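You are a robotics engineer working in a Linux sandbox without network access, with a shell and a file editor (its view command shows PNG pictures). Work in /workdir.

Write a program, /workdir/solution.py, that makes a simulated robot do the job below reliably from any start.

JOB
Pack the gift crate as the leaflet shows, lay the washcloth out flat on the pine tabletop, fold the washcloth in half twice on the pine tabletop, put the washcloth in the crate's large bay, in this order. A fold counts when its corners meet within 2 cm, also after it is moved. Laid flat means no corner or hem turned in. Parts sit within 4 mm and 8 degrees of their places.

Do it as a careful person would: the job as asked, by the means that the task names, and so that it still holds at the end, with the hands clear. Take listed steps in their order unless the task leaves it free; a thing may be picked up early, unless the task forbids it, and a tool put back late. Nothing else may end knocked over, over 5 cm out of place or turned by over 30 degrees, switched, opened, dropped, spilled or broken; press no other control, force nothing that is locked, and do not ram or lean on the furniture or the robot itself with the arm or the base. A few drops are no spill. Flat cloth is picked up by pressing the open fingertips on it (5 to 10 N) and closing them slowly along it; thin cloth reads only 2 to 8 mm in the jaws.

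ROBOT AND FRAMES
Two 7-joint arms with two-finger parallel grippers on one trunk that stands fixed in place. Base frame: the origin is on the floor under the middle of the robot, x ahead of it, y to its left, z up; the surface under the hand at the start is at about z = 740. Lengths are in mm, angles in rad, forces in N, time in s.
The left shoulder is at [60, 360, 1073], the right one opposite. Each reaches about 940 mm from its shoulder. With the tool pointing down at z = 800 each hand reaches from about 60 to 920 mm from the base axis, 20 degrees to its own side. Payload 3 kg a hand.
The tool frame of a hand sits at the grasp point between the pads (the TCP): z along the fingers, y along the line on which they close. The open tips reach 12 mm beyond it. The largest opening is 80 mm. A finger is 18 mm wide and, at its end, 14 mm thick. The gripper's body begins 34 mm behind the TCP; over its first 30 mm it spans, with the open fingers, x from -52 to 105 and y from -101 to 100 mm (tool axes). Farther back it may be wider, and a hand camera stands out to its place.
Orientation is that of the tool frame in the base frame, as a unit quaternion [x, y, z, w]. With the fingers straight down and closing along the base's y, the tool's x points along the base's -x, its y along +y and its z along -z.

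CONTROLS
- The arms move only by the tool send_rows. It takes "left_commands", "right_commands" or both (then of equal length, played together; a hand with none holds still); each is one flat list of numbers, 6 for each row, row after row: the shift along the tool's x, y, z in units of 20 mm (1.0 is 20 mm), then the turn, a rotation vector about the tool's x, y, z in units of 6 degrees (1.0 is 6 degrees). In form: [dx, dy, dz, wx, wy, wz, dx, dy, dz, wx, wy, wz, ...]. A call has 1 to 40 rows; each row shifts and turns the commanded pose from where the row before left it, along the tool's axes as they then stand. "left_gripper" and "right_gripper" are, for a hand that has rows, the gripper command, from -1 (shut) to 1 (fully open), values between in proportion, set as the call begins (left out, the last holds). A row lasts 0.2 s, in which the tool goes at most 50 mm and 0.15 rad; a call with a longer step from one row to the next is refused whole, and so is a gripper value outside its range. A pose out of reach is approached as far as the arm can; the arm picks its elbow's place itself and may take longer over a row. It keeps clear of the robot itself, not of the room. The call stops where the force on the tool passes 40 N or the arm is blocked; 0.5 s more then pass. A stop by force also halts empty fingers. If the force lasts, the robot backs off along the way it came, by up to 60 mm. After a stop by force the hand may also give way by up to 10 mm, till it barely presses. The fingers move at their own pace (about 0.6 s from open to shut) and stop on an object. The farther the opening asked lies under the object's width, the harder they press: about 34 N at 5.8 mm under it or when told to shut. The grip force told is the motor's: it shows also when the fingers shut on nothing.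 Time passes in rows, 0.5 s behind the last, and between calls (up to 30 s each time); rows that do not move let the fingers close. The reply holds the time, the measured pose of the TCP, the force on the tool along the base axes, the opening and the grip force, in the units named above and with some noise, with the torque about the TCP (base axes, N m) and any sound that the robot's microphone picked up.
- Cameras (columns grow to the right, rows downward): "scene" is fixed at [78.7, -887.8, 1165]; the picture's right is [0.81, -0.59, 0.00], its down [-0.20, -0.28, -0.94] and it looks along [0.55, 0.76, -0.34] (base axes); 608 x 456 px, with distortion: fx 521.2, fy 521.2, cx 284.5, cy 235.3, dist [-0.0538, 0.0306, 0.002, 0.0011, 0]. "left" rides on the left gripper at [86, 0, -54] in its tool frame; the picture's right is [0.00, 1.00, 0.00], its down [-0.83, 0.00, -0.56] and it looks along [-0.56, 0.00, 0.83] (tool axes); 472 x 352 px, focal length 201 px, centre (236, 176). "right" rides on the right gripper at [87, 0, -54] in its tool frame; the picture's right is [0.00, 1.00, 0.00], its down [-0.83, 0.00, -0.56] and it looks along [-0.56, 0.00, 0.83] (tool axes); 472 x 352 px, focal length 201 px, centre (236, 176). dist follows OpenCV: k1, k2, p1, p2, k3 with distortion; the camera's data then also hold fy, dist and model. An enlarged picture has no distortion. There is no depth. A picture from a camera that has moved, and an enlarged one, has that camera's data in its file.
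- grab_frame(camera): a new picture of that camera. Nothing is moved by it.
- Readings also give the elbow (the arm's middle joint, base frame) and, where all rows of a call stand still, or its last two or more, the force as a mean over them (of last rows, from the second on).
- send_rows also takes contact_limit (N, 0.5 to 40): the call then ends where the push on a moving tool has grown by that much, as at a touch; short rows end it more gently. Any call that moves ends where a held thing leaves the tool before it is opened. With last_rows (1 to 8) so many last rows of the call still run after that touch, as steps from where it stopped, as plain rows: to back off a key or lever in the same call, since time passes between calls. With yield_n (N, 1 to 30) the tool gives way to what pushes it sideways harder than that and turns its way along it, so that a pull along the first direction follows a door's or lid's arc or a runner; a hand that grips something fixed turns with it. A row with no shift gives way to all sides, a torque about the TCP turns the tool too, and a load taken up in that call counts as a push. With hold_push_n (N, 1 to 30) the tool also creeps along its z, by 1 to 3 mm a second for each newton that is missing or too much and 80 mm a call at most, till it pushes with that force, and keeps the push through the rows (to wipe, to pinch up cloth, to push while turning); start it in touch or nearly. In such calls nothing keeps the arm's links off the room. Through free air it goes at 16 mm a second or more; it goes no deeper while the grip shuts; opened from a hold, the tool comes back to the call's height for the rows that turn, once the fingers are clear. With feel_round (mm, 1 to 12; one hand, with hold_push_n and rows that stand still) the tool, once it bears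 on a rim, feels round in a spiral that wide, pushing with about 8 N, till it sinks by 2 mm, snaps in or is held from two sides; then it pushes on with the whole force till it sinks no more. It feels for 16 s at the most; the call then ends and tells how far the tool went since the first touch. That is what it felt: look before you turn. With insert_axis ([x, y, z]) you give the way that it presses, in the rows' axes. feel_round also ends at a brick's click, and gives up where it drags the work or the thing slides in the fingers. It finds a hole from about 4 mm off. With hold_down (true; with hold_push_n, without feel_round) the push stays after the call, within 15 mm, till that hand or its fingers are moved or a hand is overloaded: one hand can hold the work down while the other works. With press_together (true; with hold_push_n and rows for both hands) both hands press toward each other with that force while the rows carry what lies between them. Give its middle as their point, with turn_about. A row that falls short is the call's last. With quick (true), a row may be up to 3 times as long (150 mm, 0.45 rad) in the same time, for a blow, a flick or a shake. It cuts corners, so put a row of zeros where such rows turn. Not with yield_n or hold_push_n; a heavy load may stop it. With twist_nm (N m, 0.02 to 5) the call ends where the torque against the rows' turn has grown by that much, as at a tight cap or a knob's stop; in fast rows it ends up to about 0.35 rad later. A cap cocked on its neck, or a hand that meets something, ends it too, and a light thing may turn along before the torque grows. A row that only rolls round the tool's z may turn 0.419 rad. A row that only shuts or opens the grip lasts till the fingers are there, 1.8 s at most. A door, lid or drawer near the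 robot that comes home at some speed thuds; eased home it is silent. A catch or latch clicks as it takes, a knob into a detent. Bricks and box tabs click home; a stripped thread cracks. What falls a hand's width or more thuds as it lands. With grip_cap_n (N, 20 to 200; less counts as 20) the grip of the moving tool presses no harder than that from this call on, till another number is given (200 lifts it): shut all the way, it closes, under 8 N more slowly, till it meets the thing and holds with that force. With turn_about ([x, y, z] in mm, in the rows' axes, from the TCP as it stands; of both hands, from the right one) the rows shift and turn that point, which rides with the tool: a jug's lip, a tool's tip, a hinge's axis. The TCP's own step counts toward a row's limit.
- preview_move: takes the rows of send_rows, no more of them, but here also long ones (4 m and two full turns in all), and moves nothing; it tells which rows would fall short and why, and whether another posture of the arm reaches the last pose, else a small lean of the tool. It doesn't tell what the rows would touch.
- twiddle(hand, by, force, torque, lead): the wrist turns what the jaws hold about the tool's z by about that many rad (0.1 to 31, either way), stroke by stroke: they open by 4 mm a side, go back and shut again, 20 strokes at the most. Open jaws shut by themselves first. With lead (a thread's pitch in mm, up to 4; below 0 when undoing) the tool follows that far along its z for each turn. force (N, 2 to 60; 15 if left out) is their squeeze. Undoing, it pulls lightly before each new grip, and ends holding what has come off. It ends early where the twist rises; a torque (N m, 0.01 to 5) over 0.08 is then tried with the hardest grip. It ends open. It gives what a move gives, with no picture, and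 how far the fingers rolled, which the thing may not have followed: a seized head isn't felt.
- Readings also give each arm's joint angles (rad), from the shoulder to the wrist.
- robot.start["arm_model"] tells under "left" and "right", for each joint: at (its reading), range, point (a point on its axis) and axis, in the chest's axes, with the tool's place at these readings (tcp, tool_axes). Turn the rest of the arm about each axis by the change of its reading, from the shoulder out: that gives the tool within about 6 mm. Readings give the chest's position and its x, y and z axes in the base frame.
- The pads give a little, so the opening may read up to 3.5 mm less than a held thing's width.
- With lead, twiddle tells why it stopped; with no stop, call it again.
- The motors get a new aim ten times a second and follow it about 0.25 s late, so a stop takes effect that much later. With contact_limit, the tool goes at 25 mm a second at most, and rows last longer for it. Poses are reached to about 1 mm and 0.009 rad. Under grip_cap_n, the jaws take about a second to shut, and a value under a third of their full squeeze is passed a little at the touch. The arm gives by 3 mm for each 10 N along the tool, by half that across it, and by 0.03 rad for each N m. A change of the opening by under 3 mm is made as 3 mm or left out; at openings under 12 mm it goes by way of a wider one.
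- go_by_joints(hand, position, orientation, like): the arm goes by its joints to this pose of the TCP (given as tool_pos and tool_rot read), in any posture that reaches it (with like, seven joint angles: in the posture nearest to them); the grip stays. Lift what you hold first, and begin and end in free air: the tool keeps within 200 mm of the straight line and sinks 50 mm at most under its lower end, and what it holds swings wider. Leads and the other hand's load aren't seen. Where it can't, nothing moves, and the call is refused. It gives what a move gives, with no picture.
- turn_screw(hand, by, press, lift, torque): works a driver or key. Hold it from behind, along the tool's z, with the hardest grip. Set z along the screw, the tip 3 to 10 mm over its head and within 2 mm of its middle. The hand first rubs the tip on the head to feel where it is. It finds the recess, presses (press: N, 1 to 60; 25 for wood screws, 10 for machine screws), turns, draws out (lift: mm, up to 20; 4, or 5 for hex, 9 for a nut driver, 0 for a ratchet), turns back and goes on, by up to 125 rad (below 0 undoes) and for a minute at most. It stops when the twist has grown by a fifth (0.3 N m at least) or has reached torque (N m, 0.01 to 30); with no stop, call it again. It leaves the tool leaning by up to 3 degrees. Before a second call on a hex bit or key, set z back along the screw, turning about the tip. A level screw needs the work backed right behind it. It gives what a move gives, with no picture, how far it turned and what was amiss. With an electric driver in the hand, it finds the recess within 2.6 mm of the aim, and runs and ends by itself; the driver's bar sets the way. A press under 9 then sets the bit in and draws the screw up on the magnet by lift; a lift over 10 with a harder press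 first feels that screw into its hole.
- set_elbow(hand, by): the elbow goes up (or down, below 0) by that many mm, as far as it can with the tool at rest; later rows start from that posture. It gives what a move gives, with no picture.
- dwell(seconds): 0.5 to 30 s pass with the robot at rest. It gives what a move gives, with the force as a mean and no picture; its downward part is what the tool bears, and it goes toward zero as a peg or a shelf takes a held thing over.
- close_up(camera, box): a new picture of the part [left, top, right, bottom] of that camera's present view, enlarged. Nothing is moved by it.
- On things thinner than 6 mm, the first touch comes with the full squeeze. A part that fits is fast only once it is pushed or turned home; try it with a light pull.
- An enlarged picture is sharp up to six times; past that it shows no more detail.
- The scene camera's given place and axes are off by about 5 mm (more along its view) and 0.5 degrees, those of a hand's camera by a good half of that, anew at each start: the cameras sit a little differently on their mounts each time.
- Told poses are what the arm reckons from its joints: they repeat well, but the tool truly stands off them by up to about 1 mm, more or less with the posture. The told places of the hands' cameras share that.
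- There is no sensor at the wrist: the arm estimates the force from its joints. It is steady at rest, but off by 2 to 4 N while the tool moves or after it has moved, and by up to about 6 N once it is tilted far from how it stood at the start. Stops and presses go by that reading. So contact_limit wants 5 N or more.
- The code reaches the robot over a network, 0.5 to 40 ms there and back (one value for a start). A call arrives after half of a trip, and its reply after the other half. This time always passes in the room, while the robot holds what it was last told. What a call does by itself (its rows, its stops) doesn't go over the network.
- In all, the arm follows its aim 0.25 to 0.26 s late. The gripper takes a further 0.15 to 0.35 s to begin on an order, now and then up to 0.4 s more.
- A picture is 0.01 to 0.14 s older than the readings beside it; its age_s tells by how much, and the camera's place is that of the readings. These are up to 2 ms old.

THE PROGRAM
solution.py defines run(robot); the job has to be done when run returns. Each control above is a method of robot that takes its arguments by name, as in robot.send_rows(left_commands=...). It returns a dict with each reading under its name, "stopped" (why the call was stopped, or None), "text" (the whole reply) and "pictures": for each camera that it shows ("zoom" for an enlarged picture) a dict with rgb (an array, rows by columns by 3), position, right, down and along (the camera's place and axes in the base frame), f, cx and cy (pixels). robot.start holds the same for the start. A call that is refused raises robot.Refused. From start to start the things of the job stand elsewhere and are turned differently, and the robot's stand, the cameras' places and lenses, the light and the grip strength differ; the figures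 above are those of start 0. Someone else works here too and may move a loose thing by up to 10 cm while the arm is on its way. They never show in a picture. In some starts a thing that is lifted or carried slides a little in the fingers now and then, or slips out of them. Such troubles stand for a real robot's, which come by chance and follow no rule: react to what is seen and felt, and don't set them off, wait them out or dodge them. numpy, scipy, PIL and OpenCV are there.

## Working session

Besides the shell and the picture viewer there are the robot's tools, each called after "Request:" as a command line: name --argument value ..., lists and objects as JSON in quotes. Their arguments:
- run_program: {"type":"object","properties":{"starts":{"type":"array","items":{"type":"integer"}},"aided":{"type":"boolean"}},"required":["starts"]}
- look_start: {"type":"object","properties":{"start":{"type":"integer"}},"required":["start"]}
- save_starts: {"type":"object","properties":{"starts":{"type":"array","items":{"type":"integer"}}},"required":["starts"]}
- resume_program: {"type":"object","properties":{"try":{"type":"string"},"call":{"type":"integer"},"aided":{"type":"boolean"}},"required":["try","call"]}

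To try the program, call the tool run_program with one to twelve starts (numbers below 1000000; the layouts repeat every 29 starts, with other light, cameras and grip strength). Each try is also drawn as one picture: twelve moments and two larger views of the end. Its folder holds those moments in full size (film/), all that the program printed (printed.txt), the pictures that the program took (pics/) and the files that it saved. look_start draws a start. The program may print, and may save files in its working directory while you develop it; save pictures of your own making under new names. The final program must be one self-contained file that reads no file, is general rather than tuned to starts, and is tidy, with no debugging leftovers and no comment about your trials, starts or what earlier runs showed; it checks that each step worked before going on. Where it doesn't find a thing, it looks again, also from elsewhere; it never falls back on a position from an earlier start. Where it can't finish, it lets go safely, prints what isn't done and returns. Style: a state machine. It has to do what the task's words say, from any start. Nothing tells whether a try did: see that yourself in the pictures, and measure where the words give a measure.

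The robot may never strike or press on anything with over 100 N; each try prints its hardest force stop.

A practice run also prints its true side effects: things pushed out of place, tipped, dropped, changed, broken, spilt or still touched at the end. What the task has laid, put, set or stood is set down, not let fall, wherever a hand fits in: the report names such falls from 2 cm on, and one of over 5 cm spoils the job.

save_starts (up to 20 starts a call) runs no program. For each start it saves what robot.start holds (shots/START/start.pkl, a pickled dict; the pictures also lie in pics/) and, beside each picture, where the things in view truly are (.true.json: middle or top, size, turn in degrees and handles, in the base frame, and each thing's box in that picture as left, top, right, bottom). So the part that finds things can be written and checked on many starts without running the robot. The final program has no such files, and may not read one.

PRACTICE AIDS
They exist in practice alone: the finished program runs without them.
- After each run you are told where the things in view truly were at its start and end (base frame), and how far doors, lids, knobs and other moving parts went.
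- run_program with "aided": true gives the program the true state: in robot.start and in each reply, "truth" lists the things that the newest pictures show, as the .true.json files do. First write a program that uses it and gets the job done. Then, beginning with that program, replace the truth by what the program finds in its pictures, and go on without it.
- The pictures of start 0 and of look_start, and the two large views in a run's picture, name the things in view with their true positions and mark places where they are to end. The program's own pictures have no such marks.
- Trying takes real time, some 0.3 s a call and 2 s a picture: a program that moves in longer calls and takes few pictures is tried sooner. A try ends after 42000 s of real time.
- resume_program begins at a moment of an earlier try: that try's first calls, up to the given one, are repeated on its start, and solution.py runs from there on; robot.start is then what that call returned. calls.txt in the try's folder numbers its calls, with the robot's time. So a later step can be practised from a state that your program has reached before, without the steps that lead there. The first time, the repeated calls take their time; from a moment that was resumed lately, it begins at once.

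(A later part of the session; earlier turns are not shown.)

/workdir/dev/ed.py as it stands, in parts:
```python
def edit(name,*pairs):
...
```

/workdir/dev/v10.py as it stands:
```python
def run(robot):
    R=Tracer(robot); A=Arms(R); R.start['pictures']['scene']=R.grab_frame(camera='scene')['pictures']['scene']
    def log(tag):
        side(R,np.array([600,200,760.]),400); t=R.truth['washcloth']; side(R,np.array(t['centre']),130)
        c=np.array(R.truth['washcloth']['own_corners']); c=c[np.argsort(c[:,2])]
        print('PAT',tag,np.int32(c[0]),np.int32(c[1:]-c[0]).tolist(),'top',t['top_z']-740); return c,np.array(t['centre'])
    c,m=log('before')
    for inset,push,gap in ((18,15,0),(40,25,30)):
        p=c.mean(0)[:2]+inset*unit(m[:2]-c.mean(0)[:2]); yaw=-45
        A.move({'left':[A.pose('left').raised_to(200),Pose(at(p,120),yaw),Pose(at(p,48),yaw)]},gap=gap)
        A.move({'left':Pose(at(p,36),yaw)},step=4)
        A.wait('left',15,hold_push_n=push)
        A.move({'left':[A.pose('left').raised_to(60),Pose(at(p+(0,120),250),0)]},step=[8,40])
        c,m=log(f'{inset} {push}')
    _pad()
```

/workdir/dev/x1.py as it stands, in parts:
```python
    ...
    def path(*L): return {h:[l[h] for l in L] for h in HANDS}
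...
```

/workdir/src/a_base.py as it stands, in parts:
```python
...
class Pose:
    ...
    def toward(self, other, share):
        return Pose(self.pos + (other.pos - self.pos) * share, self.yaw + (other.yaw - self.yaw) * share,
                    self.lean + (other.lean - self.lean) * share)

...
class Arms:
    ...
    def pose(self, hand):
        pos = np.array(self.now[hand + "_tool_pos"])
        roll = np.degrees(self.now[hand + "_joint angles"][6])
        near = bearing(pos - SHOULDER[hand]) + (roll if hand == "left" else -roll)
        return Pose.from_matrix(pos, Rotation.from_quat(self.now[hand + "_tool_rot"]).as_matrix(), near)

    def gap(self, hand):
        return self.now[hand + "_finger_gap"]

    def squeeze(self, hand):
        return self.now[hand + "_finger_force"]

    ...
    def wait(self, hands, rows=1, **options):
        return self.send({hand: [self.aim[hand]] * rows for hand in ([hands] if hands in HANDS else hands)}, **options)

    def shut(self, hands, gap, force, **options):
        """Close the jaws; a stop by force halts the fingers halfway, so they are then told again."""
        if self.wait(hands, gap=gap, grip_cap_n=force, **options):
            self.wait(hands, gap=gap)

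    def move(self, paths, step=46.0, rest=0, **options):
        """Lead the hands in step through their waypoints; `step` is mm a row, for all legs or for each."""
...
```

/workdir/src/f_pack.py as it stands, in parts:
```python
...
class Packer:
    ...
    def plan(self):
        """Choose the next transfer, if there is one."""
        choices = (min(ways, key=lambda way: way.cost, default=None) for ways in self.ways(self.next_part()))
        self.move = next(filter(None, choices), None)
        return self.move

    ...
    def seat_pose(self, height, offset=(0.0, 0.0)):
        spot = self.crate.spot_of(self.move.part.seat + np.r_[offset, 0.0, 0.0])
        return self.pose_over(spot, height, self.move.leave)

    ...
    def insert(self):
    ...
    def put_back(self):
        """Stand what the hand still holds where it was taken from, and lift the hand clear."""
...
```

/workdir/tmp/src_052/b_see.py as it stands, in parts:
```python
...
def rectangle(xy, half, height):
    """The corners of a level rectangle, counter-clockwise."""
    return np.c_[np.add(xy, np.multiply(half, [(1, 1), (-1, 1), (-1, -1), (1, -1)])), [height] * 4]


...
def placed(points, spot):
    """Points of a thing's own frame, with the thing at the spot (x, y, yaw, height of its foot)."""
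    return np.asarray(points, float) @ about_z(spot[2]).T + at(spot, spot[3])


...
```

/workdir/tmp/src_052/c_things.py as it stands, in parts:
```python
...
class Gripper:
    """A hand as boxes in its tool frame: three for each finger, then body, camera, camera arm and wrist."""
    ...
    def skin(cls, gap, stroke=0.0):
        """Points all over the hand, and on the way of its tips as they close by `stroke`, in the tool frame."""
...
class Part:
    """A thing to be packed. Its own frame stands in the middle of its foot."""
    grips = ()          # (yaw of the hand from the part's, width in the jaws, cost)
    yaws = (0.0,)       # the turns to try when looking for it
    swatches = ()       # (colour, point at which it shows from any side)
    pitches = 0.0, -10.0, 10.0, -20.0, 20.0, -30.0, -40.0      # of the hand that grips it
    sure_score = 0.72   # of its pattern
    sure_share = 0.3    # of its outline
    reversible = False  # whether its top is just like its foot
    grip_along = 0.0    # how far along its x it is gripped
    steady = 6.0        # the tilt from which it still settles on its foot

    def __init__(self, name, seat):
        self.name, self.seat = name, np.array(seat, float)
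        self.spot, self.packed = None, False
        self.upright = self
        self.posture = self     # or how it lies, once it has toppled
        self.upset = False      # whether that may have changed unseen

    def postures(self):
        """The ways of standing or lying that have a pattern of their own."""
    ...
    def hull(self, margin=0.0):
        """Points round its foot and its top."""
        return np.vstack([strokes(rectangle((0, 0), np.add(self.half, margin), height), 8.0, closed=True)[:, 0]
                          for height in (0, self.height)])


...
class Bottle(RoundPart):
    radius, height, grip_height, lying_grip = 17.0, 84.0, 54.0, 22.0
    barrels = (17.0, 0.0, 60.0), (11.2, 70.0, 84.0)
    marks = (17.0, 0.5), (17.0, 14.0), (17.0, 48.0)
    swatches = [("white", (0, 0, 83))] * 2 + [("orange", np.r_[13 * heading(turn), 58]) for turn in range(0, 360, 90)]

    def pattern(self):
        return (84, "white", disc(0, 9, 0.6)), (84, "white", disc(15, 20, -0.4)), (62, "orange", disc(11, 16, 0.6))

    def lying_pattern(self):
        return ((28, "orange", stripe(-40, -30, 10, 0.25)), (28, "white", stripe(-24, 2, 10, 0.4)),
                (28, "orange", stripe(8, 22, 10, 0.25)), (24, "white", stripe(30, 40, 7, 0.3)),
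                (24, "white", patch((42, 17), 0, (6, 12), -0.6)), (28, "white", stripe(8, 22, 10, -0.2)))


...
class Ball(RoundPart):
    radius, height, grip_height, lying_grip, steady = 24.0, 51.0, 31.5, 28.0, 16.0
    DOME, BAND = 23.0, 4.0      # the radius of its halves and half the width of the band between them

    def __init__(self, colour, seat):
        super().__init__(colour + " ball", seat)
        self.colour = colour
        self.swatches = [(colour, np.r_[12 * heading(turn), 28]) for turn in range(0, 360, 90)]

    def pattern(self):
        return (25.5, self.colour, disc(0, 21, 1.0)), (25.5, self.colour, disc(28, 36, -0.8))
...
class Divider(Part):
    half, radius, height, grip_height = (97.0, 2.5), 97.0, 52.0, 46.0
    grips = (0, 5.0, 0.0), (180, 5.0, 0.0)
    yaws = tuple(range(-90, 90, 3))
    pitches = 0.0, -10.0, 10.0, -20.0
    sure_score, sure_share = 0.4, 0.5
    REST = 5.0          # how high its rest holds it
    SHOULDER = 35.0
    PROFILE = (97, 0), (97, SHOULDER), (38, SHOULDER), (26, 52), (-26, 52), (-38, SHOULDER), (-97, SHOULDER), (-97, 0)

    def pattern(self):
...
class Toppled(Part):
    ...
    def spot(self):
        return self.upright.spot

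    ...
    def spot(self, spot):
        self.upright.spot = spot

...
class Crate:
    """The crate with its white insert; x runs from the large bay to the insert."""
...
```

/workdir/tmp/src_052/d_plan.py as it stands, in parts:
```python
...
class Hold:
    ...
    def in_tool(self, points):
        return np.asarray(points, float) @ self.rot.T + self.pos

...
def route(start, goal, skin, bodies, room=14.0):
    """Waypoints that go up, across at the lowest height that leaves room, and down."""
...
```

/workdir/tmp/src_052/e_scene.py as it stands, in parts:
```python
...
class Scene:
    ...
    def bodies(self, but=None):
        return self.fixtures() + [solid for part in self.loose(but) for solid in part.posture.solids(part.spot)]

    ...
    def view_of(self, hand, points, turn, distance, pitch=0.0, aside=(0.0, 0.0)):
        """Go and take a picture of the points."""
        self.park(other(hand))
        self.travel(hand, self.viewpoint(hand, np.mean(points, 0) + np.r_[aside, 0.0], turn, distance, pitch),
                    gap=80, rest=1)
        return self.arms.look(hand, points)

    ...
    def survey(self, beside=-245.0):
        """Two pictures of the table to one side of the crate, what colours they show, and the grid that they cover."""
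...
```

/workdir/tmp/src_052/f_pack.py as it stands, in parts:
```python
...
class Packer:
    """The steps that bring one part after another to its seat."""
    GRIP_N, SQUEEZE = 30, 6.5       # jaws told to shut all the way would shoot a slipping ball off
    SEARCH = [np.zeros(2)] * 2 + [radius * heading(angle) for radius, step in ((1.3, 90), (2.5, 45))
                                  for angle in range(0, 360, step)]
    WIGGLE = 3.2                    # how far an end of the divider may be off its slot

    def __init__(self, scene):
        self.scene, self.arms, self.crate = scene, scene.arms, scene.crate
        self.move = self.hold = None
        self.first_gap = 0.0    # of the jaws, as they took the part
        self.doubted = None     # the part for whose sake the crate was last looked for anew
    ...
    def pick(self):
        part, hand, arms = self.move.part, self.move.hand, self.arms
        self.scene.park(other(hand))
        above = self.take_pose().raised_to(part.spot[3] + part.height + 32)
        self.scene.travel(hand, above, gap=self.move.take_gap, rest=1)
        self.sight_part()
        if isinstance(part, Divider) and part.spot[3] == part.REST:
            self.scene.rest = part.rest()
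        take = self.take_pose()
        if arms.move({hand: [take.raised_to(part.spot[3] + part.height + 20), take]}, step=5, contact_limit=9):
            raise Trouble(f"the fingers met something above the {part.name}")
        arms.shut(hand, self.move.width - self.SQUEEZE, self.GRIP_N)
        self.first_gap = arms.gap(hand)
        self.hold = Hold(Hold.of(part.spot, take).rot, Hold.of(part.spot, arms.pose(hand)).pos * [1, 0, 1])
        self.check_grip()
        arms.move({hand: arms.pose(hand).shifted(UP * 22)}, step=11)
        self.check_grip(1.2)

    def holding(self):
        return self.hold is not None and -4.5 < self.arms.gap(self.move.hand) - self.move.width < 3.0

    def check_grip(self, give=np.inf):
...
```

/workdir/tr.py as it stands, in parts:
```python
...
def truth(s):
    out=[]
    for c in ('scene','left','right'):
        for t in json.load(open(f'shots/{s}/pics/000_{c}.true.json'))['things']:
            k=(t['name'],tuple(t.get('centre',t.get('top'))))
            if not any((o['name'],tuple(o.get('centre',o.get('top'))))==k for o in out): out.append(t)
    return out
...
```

```bash
cd /workdir
grep -n "held thing" -B3 -A14 runs/054_start258/printed.txt | cut -c1-200 | head -40; cat dev/pv.py; cat src/b_see.py
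```

```text
55-  #42 t68.7 R[3] [692.6,-229.4,814.3] y167.3 l[-0.0,-0.1] F[0.9,0.0,-2.6] g4.4 n26 
56-        ~ crate divider [692, -229, 793] y-13 t0
57-        ~ divider rest [693, -229, 749] y-103 t0
58:  #43 t70.3 R[14] [707.2,-178.9,854.5] y141.2 l[-0.3,-0.0] F[0.6,0.1,2.4] g0.0 n20  STOP stopped in row 6 (right hand): the held thing left the tool; the commanded pose is now the measured one TXT 
59-        ~ crate divider [711, -207, 754] y3 t92
60-        ~ divider rest [693, -232, 749] y-104 t0
61:carry: the right hand was stopped on its way: stopped in row 6 (right hand): the held thing left the tool; the commanded pose is now the measured one
62-  #44 t71.5 R[1] [707.1,-178.7,854.5] y141.2 l[-0.2,0.1] F[-0.7,1.1,2.6] g13.0 n0 
63-        ~ crate divider [711, -207, 754] y3 t90
64-  #45 t72.6 R[3] [706.9,-178.6,891.4] y141.2 l[-0.2,0.1] F[1.4,0.2,2.0] g13.0 n0 
65-  #46 t76.7 R[17] [619.7,-119.7,1080.3] y-0.5 l[-0.1,-0.1] F[-0.2,0.3,-0.3] g80.1 n0 
66-  #47 grab_frame {'camera': 'right'}
67-  #48 grab_frame {'camera': 'left'}
68-  #49 t80.7 R[7] [795.8,-74.8,935.4] y21.2 l[5.5,2.3] F[0.2,1.0,1.3] g80.1 n0 
69-  #50 close_up {'camera': 'right', 'box': [117, 0, 373, 202]}
70-  #51 close_up {'camera': 'right', 'box': [117, 0, 373, 202]}
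71-  crate [706.5 -74.6  -0.1   0. ] 1.0
72-  #52 t82.3 R[4] [735.6,-78.6,1033.7] y22.6 l[-2.5,-1.0] F[-0.2,2.3,1.9] g80.1 n0 
73-  #53 close_up {'camera': 'right', 'box': [123, 0, 469, 227]}
74-  #54 t83.5 R[3] [656.0,-54.2,1030.0] y27.2 l[-13.3,-7.0] F[0.1,-0.2,3.1] g80.1 n0 
75-  #55 close_up {'camera': 'right', 'box': [91, 0, 373, 291]}
# pv.py cols size RUN.START:n,n ... : montage of pickled pictures, brightened
import sys; sys.path.insert(0,'dev')
from util import *
cols,size=int(sys.argv[1]),int(sys.argv[2]); ims=[]
for a in sys.argv[3:]:
    rs,ns=a.split(':'); r,s=rs.split('.')
    for n in ns.split(','):
        p=lp('runs/%s_start%s/c%03d.pkl'%(r,s,int(n))); im=p['rgb'][...,::-1]
        im=np.uint8(np.clip(im*(240/np.percentile(im,99.5)),0,255)); k=size/max(im.shape[:2])
        im=cv2.resize(im,None,fx=k,fy=k,interpolation=cv2.INTER_AREA); im=im[:size*3//4]; c=np.zeros((size*3//4,size,3),np.uint8); c[:im.shape[0],:im.shape[1]]=im[:size,:size]
        cv2.putText(c,'%s:%s'%(s,n),(3,14),0,.5,(255,255,0),1); ims.append(c)
ims+=[ims[0]*0]*(-len(ims)%cols)
cv2.imwrite('tmp/a.png',np.vstack([np.hstack(ims[i:i+cols]) for i in range(0,len(ims),cols)]))


# ---------------------------------------------------------------- seeing edges

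def strokes(corners, length=4.0, closed=False, trim=0.0):
    """A line through the corners, cut into short strokes (n x 2 x 3); `trim` is left out at each corner."""
    corners = np.asarray(corners, float)
    cut = []
    for a, b in itertools.pairwise(np.vstack([corners, corners[:1]]) if closed else corners):
        a, b = a + unit(b - a) * trim, b - unit(b - a) * trim
        cut += itertools.pairwise(np.linspace(a, b, int(np.linalg.norm(b - a) / length + 1.99)))
    return np.array(cut)


def ring(xy, radius, height, count=28, start=0.0, sweep=360.0):
    """Strokes along a level circle, counter-clockwise."""
    radius /= np.cos(np.radians(sweep / count / 2))
    points = np.r_[xy, height] + radius * np.pad(heading(start + np.linspace(0, sweep, count + 1)).T, ((0, 0), (0, 1)))
    return np.stack([points[:-1], points[1:]], 1)


def rectangle(xy, half, height):
    """The corners of a level rectangle, counter-clockwise."""
    return np.c_[np.add(xy, np.multiply(half, [(1, 1), (-1, 1), (-1, -1), (1, -1)])), [height] * 4]


def axes_round(direction):
    """Three axes, as rows, of which the last has this direction."""
    aside = unit(np.cross(UP + [1e-3, 0, 0], direction))
    return np.array([aside, np.cross(unit(direction), aside), unit(direction)])


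def placed(points, spot):
    """Points of a thing's own frame, with the thing at the spot (x, y, yaw, height of its foot)."""
    return np.asarray(points, float) @ about_z(spot[2]).T + at(spot, spot[3])


def own_frame(points, spot):
    return (np.asarray(points, float) - at(spot, spot[3])) @ about_z(spot[2])


class Edges:
    """Where a picture shows an edge near each stroke of an outline.

    In an image of one channel the edge has to rise to the stroke's right; in one of several any change counts.
    """
    CONTRAST = 0.025

    def __init__(self, view, image, outline, reach):
        self.view = view
        ends = view.pixels(outline)
        along = ends[:, 1] - ends[:, 0]
        self.normal = along[:, ::-1] * [-1, 1] / np.maximum(np.linalg.norm(along, axis=1, keepdims=True), 1e-6)
        self.scale = (outline.mean(1) - view.pos) @ view.axes[:, 2] / view.f
        blur = max(0.3, 0.7 * np.median(self.scale))
        step = blur / 2
        offsets = np.arange(-np.ceil(reach / step) - 5, np.ceil(reach / step) + 6) * step
        across = self.normal[:, None] * (offsets / self.scale[:, None])[..., None]
        profile = np.mean([view.read(image, (ends[:, 0] + along * share)[:, None] + across)
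                           for share in (0.1, 0.3, 0.5, 0.7, 0.9)], 0)
        slope = ndimage.gaussian_filter1d(profile, 2.0, axis=1, order=1) / step
        slope = np.linalg.norm(slope, axis=2) if slope.ndim == 3 else slope
        peaks = (slope[:, 5:-5] >= slope[:, 4:-6]) & (slope[:, 5:-5] > slope[:, 6:-4]) & (slope[:, 5:-5] > 0)
        best = 5 + np.argmax(slope[:, 5:-5] * peaks * (1 - 0.4 * (offsets[5:-5] / reach) ** 2), 1)
        before, peak, after = (slope[np.arange(len(best)), best + k] for k in (-1, 0, 1))
        bend = np.maximum(2 * peak - before - after, 1e-9)
        shift = offsets[best] + step * np.clip((after - before) / (2 * bend), -1, 1)
        self.pixels = ends.mean(1) + self.normal * (shift / self.scale)[:, None]
        self.open = view.shows(outline.mean(1), 3.0)
        self.strength = np.where(peaks.any(1) & self.open, peak, 0.0)
        self.distinct = self.strength * blur > self.CONTRAST * (1.0 if image.ndim == 3 else profile.mean(1))
        self.weight = np.minimum(1.0, self.strength / (np.percentile(self.strength[self.open], 70) + 1e-9)
                                 ) if self.open.any() else self.strength

    def misses(self, outline):
        """How far (mm) each stroke lies from its edge."""
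        return np.sum((self.view.pixels(outline.mean(1)) - self.pixels) * self.normal, 1) * self.scale

    def hits(self, outline, within):
        return (np.abs(self.misses(outline)) < within) & self.distinct


def fit_outline(sights, place, guess, reaches, leeway):
    """Lay outlines on the edges in pictures.

    Each sight is (view, image, outline); place(parameters, view, outline) puts the outline in the base frame, and
    `leeway` is how far each parameter may stray. Returns them and the share of strokes that found their edge.
    """
    found = guess = np.array(guess, float)
    sights = [sight for sight in sights if len(sight[2]) >= 8]
    if not sights:
        return found, 0.0
    for reach in reaches:
        edges = [(Edges(view, image, place(found, view, own), reach), own) for view, image, own in sights]

        def misfit(trial):
            misses = np.concatenate([e.misses(place(trial, e.view, own)) for e, own in edges]) / (reach / 4)
            damped = np.sign(misses) * np.sqrt(np.log1p(misses ** 2)) * np.concatenate([e.weight for e, _ in edges])
            return np.r_[damped, (trial - guess) / leeway]

        found = least_squares(misfit, found, x_scale=leeway, max_nfev=15).x
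    hits = sum(e.hits(place(found, e.view, own), reaches[-1] / 2).sum() for e, own in edges)
    return found, hits / max(sum(e.open.sum() for e, _ in edges), 12)


def fit_spot(sights, spot, reaches, leeway):
    """Like fit_outline, for a thing that stands level."""
    found, share = fit_outline(sights, lambda trial, view, own: placed(own, np.r_[trial, spot[3]]),
                               spot[:3], reaches, leeway)
    return np.r_[found, spot[3]], share


# ---------------------------------------------------------------- seeing colours and shapes

def brightness(view):
    return view.rgb.astype(np.float32).mean(2)


def tones(view, blur=0.5):
    """Per pixel: lightness, redness and blueness as logarithms; the last two hardly change in shadow."""
    red, green, blue = np.moveaxis(np.log(cv2.GaussianBlur(view.rgb.astype(np.float32), (0, 0), blur) + 6), -1, 0)
    return np.dstack([0.6 * green, 2 * (red - green), blue - green])


def ramp(values, low, high):
    return np.clip((values - low) / (high - low), 0, 1).astype(np.float32)


def colours(view, white):
    """How well each pixel matches each colour of the job, from 0 to 1; `white` is the camera's tone for white."""
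    _, redness, blueness = np.moveaxis(tones(view, 1.0) - white, -1, 0)
    rosy = redness / 2 + 0.55 * blueness        # zero for white and for pine of any shade
    lit = ramp(brightness(view), 10, 22)
    unclipped = ramp(view.rgb.max(2).astype(float), 252, 244)
    return {
        "green": ramp(rosy, -0.2, -0.35) * ramp(blueness, 0.05, -0.05) * lit,
        "blue": ramp(blueness, 0.08, 0.18) * ramp(redness, -0.2, -0.4) * lit,
        "pink": ramp(rosy, 0.2, 0.35) * ramp(blueness, 0.0, 0.08) * ramp(redness / 2 - blueness, -0.02, 0.06) * lit,
        "purple": ramp(blueness, 0.1, 0.3) * ramp(redness, -0.25, -0.05) * lit
                  * ramp(blueness - redness / 2, -0.25, -0.1),
        "red": ramp(rosy, 0.25, 0.45) * ramp(blueness, 0.0, -0.08) * lit,
        "orange": ramp(blueness, -0.5, -0.65) * ramp(rosy, 0.1, 0.04) * lit,
        "white": ramp(np.hypot(redness / 2, blueness), 0.16, 0.07) * lit,
        "pale": ramp(rosy, -0.01, -0.08) * ramp(rosy, -0.35, -0.22) * ramp(blueness, 0.0, -0.1) * lit
                * ramp(redness, 0.5, 0.35) * (0.6 + 0.4 * unclipped),
        "brown": ramp(rosy, 0.01, 0.08) * ramp(blueness, -0.15, -0.3) * lit,
        "pine": ramp(np.abs(rosy), 0.15, 0.09) * ramp(blueness, -0.14, -0.22) * unclipped + (1 - unclipped) * 0.8,
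    }


def edge_directions(image, softness):
    """The gradient of a raster along x and y, with all but the faintest edges brought to the same strength."""
    slopes = np.stack([ndimage.gaussian_filter(image, 0.9, order=order) for order in ((1, 0), (0, 1))], -1)
    return slopes / (np.linalg.norm(slopes, axis=-1, keepdims=True) + softness)


def edge_fits(view, slopes, outline, shifts):
    """For each shift of an outline, how well it runs along the picture's edges; `slopes` are their directions."""
    along = np.diff(view.pixels(outline), axis=1)[:, 0]
    along /= np.linalg.norm(along, axis=1, keepdims=True) + 1e-6
    points = outline.mean(1) + shifts[:, None]
    down, right = np.moveaxis(view.sample(points, slopes), -1, 0)
    across, beside = down * along[:, 0] - right * along[:, 1], right * along[:, 0] + down * along[:, 1]
    return np.mean((np.abs(across) - np.abs(beside)) * view.shows(points), 1)


def dark_lines(view, scale):
    """How much darker than its surroundings each place is, spread by a millimetre; `scale` is pixels to the mm."""
    grey = cv2.GaussianBlur(view.rgb.max(2), (0, 0), 0.15 * scale)
    darker = np.log(cv2.medianBlur(grey, int(1.5 * scale) * 2 + 1) + 6.0) - np.log(grey + 6.0)
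    return cv2.GaussianBlur(ramp(darker, 0.02, 0.25), (0, 0), 0.8 * scale)


def mosaic(views, images, points):
    """The mean of what the views show at the points."""
    shown = [view.shows(points) & ~view.behind_fingers(points) for view in views]
    total = sum(view.sample(points, image) * own for view, image, own in zip(views, images, shown))
    return (total / np.maximum(sum(shown), 1)).astype(np.float32)


def match(grid, layers, radius, yaws, allowed=True):
    """The x, y and yaw at which a pattern fits best, and its score.

    Each layer is a raster and a function that gives its weights at points of the pattern's own frame.
    """
    cells = np.ceil(radius / grid.step)
    own = Grid([-cells * grid.step] * 2, [(cells + 0.5) * grid.step] * 2, grid.step)
    scores = np.array([sum(cv2.filter2D(raster, -1, weights(own.xy @ about_z(yaw)[:2, :2]).astype(np.float32),
                                        borderType=cv2.BORDER_CONSTANT) for raster, weights in layers)
                       for yaw in yaws]) * allowed
    turn, *cell = np.unravel_index(np.argmax(scores), scores.shape)
    return np.r_[grid.xy[tuple(cell)], yaws[turn]], float(scores.max())


def box_distance(points, half, rounding=0.0):
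    over = np.abs(points) - np.asarray(half) + rounding
    return np.linalg.norm(np.maximum(over, 0), axis=-1) + np.minimum(over.max(-1), 0) - rounding


def patch(half, rounding, between, weight):
    """Weights that average over the band lying `between` two distances from a rounded rectangle."""
    def weights(xy):
        distance = box_distance(xy, half, rounding)
        inside = (distance >= between[0]) & (distance <= between[1])
        return weight * inside / inside.sum()
    return weights


def stripe(low, high, half_width, weight):
    """Weights that average over a piece of the x axis."""
    middle = patch(((high - low) / 2, half_width), 0, (-99, 0), weight)
    return lambda xy: middle(xy - ((low + high) / 2, 0))


def disc(inner, outer, weight):
    return patch((0, 0), 0, (inner, outer), weight)


def border(places, values):
    """The place at which the values rise most sharply, and by how much."""
    rise = ndimage.gaussian_filter1d(values, 1.5, order=1) * 1.5 * np.sqrt(2 * np.pi)
    return float(places[np.argmax(rise)]), float(rise.max())
```

```bash
cd /workdir && cp tmp/src_052/f_pack.py src/f_pack.py && python3 - <<'E'
import sys; sys.path.insert(0,'dev')
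from ed import edit
edit('f',('''    GRIP_N, SQUEEZE = 30, 6.5       # jaws told to shut all the way would shoot a slipping ball off
''',''),
('''        arms.shut(hand, self.move.width - self.SQUEEZE, self.GRIP_N)
''','''        arms.shut(hand, self.move.width - part.upright.squeeze, part.upright.grip_n)
'''),
('''        return self.hold is not None and -4.5 < self.arms.gap(self.move.hand) - self.move.width < 3.0
''','''        return (self.hold is not None and self.arms.grip_force(self.move.hand) > 3
                and -4.5 < self.arms.gap(self.move.hand) - self.move.width < 3.0)
'''))
edit('a',('def squeeze(self, hand)','def grip_force(self, hand)'))
edit('c',('''    grip_along = 0.0    # how far along its x it is gripped
''','''    grip_along = 0.0    # how far along its x it is gripped
    grip_n = 20
    squeeze = 3.0       # how far under its width the jaws are sent; much more would shoot it off if it slips
'''),
('''    radius, height, grip_height, lying_grip = 17.0, 84.0, 54.0, 22.0
''','''    radius, height, grip_height, lying_grip, squeeze = 17.0, 84.0, 54.0, 22.0, 5.0
'''),
('''    radius, height, grip_height, lying_grip, steady = 24.0, 51.0, 31.5, 28.0, 16.0
''','''    radius, height, grip_height, lying_grip, squeeze, steady = 24.0, 51.0, 31.5, 28.0, 4.5, 16.0
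'''),
('''    half, radius, height, grip_height = (97.0, 2.5), 97.0, 52.0, 46.0
''','''    half, radius, height, grip_height, squeeze, grip_n = (97.0, 2.5), 97.0, 52.0, 46.0, 5.0, 30
'''))
E
cat > dev/v10.py <<'E'
def drop_divider(J,n):
    rng=np.random.default_rng(n); S,P,A=J.scene,J.packer,J.arms
    P.plan(); P.pick(); m=P.move; goal=P.seat_pose(Crate.RIM+16)
    way=route(A.pose(m.hand),goal,np.vstack([Gripper.skin(5),P.hold.in_tool(m.part.hull())]),S.bodies(but=m.part))
    a,b=way[0],way[-2] if len(way)>2 else way[-1]; u=rng.uniform(0.0,0.7)
    A.move({m.hand:[a,a.toward(b,u)]},step=30)
    A.move({m.hand:a.toward(b,u+0.3)},step=9,gap=16)
    A.wait(m.hand,2); P.hold=None
    print('DROPPED',round(u,2),A.robot.truth['crate divider'])
def variant(J,n):
    real=J.pick; first=[1]
    @functools.wraps(real)
    def pick():
        if not first: return real()
        first.pop(); drop_divider(J,n); J.packer.put_back()
        if not DATA: return J.find_crate
        S=J.scene; S.parts[0].spot=None
        for b in (-245.0,0.0): S.survey(b)
        t=J.arms.robot.truth['crate divider']; c=np.array(t['centre'])
        area=np.vstack([placed(rectangle((0,0),(110,45),up),np.r_[c[:2],t['yaw'],c[2]-740]) for up in (-10,20)])
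        for turn,pitch in ((170,0),(60,25),(0,0)): S.view_of('right',area,turn,S.CLOSE,pitch)
        print('CRATE',S.crate.spot.tolist(),S.arms.mount['right'].tolist(),S.white['right'].tolist())
        _pk.dump(dict(crate=S.crate.spot,mount=S.arms.mount,white=S.white,table=vars(S.table),leaflet=vars(S.leaflet),rest=[vars(r) for r in S.rest],spots=[p.spot for p in S.parts],truth=J.arms.robot.truth['crate divider'],n=J.arms.robot.n),open('state.pkl','wb'))
    J.pick=pick
    J.carry_on=J.insert
DATA=True
E
./build.sh dev/v10.py
```

```text
2467 solution.py
```

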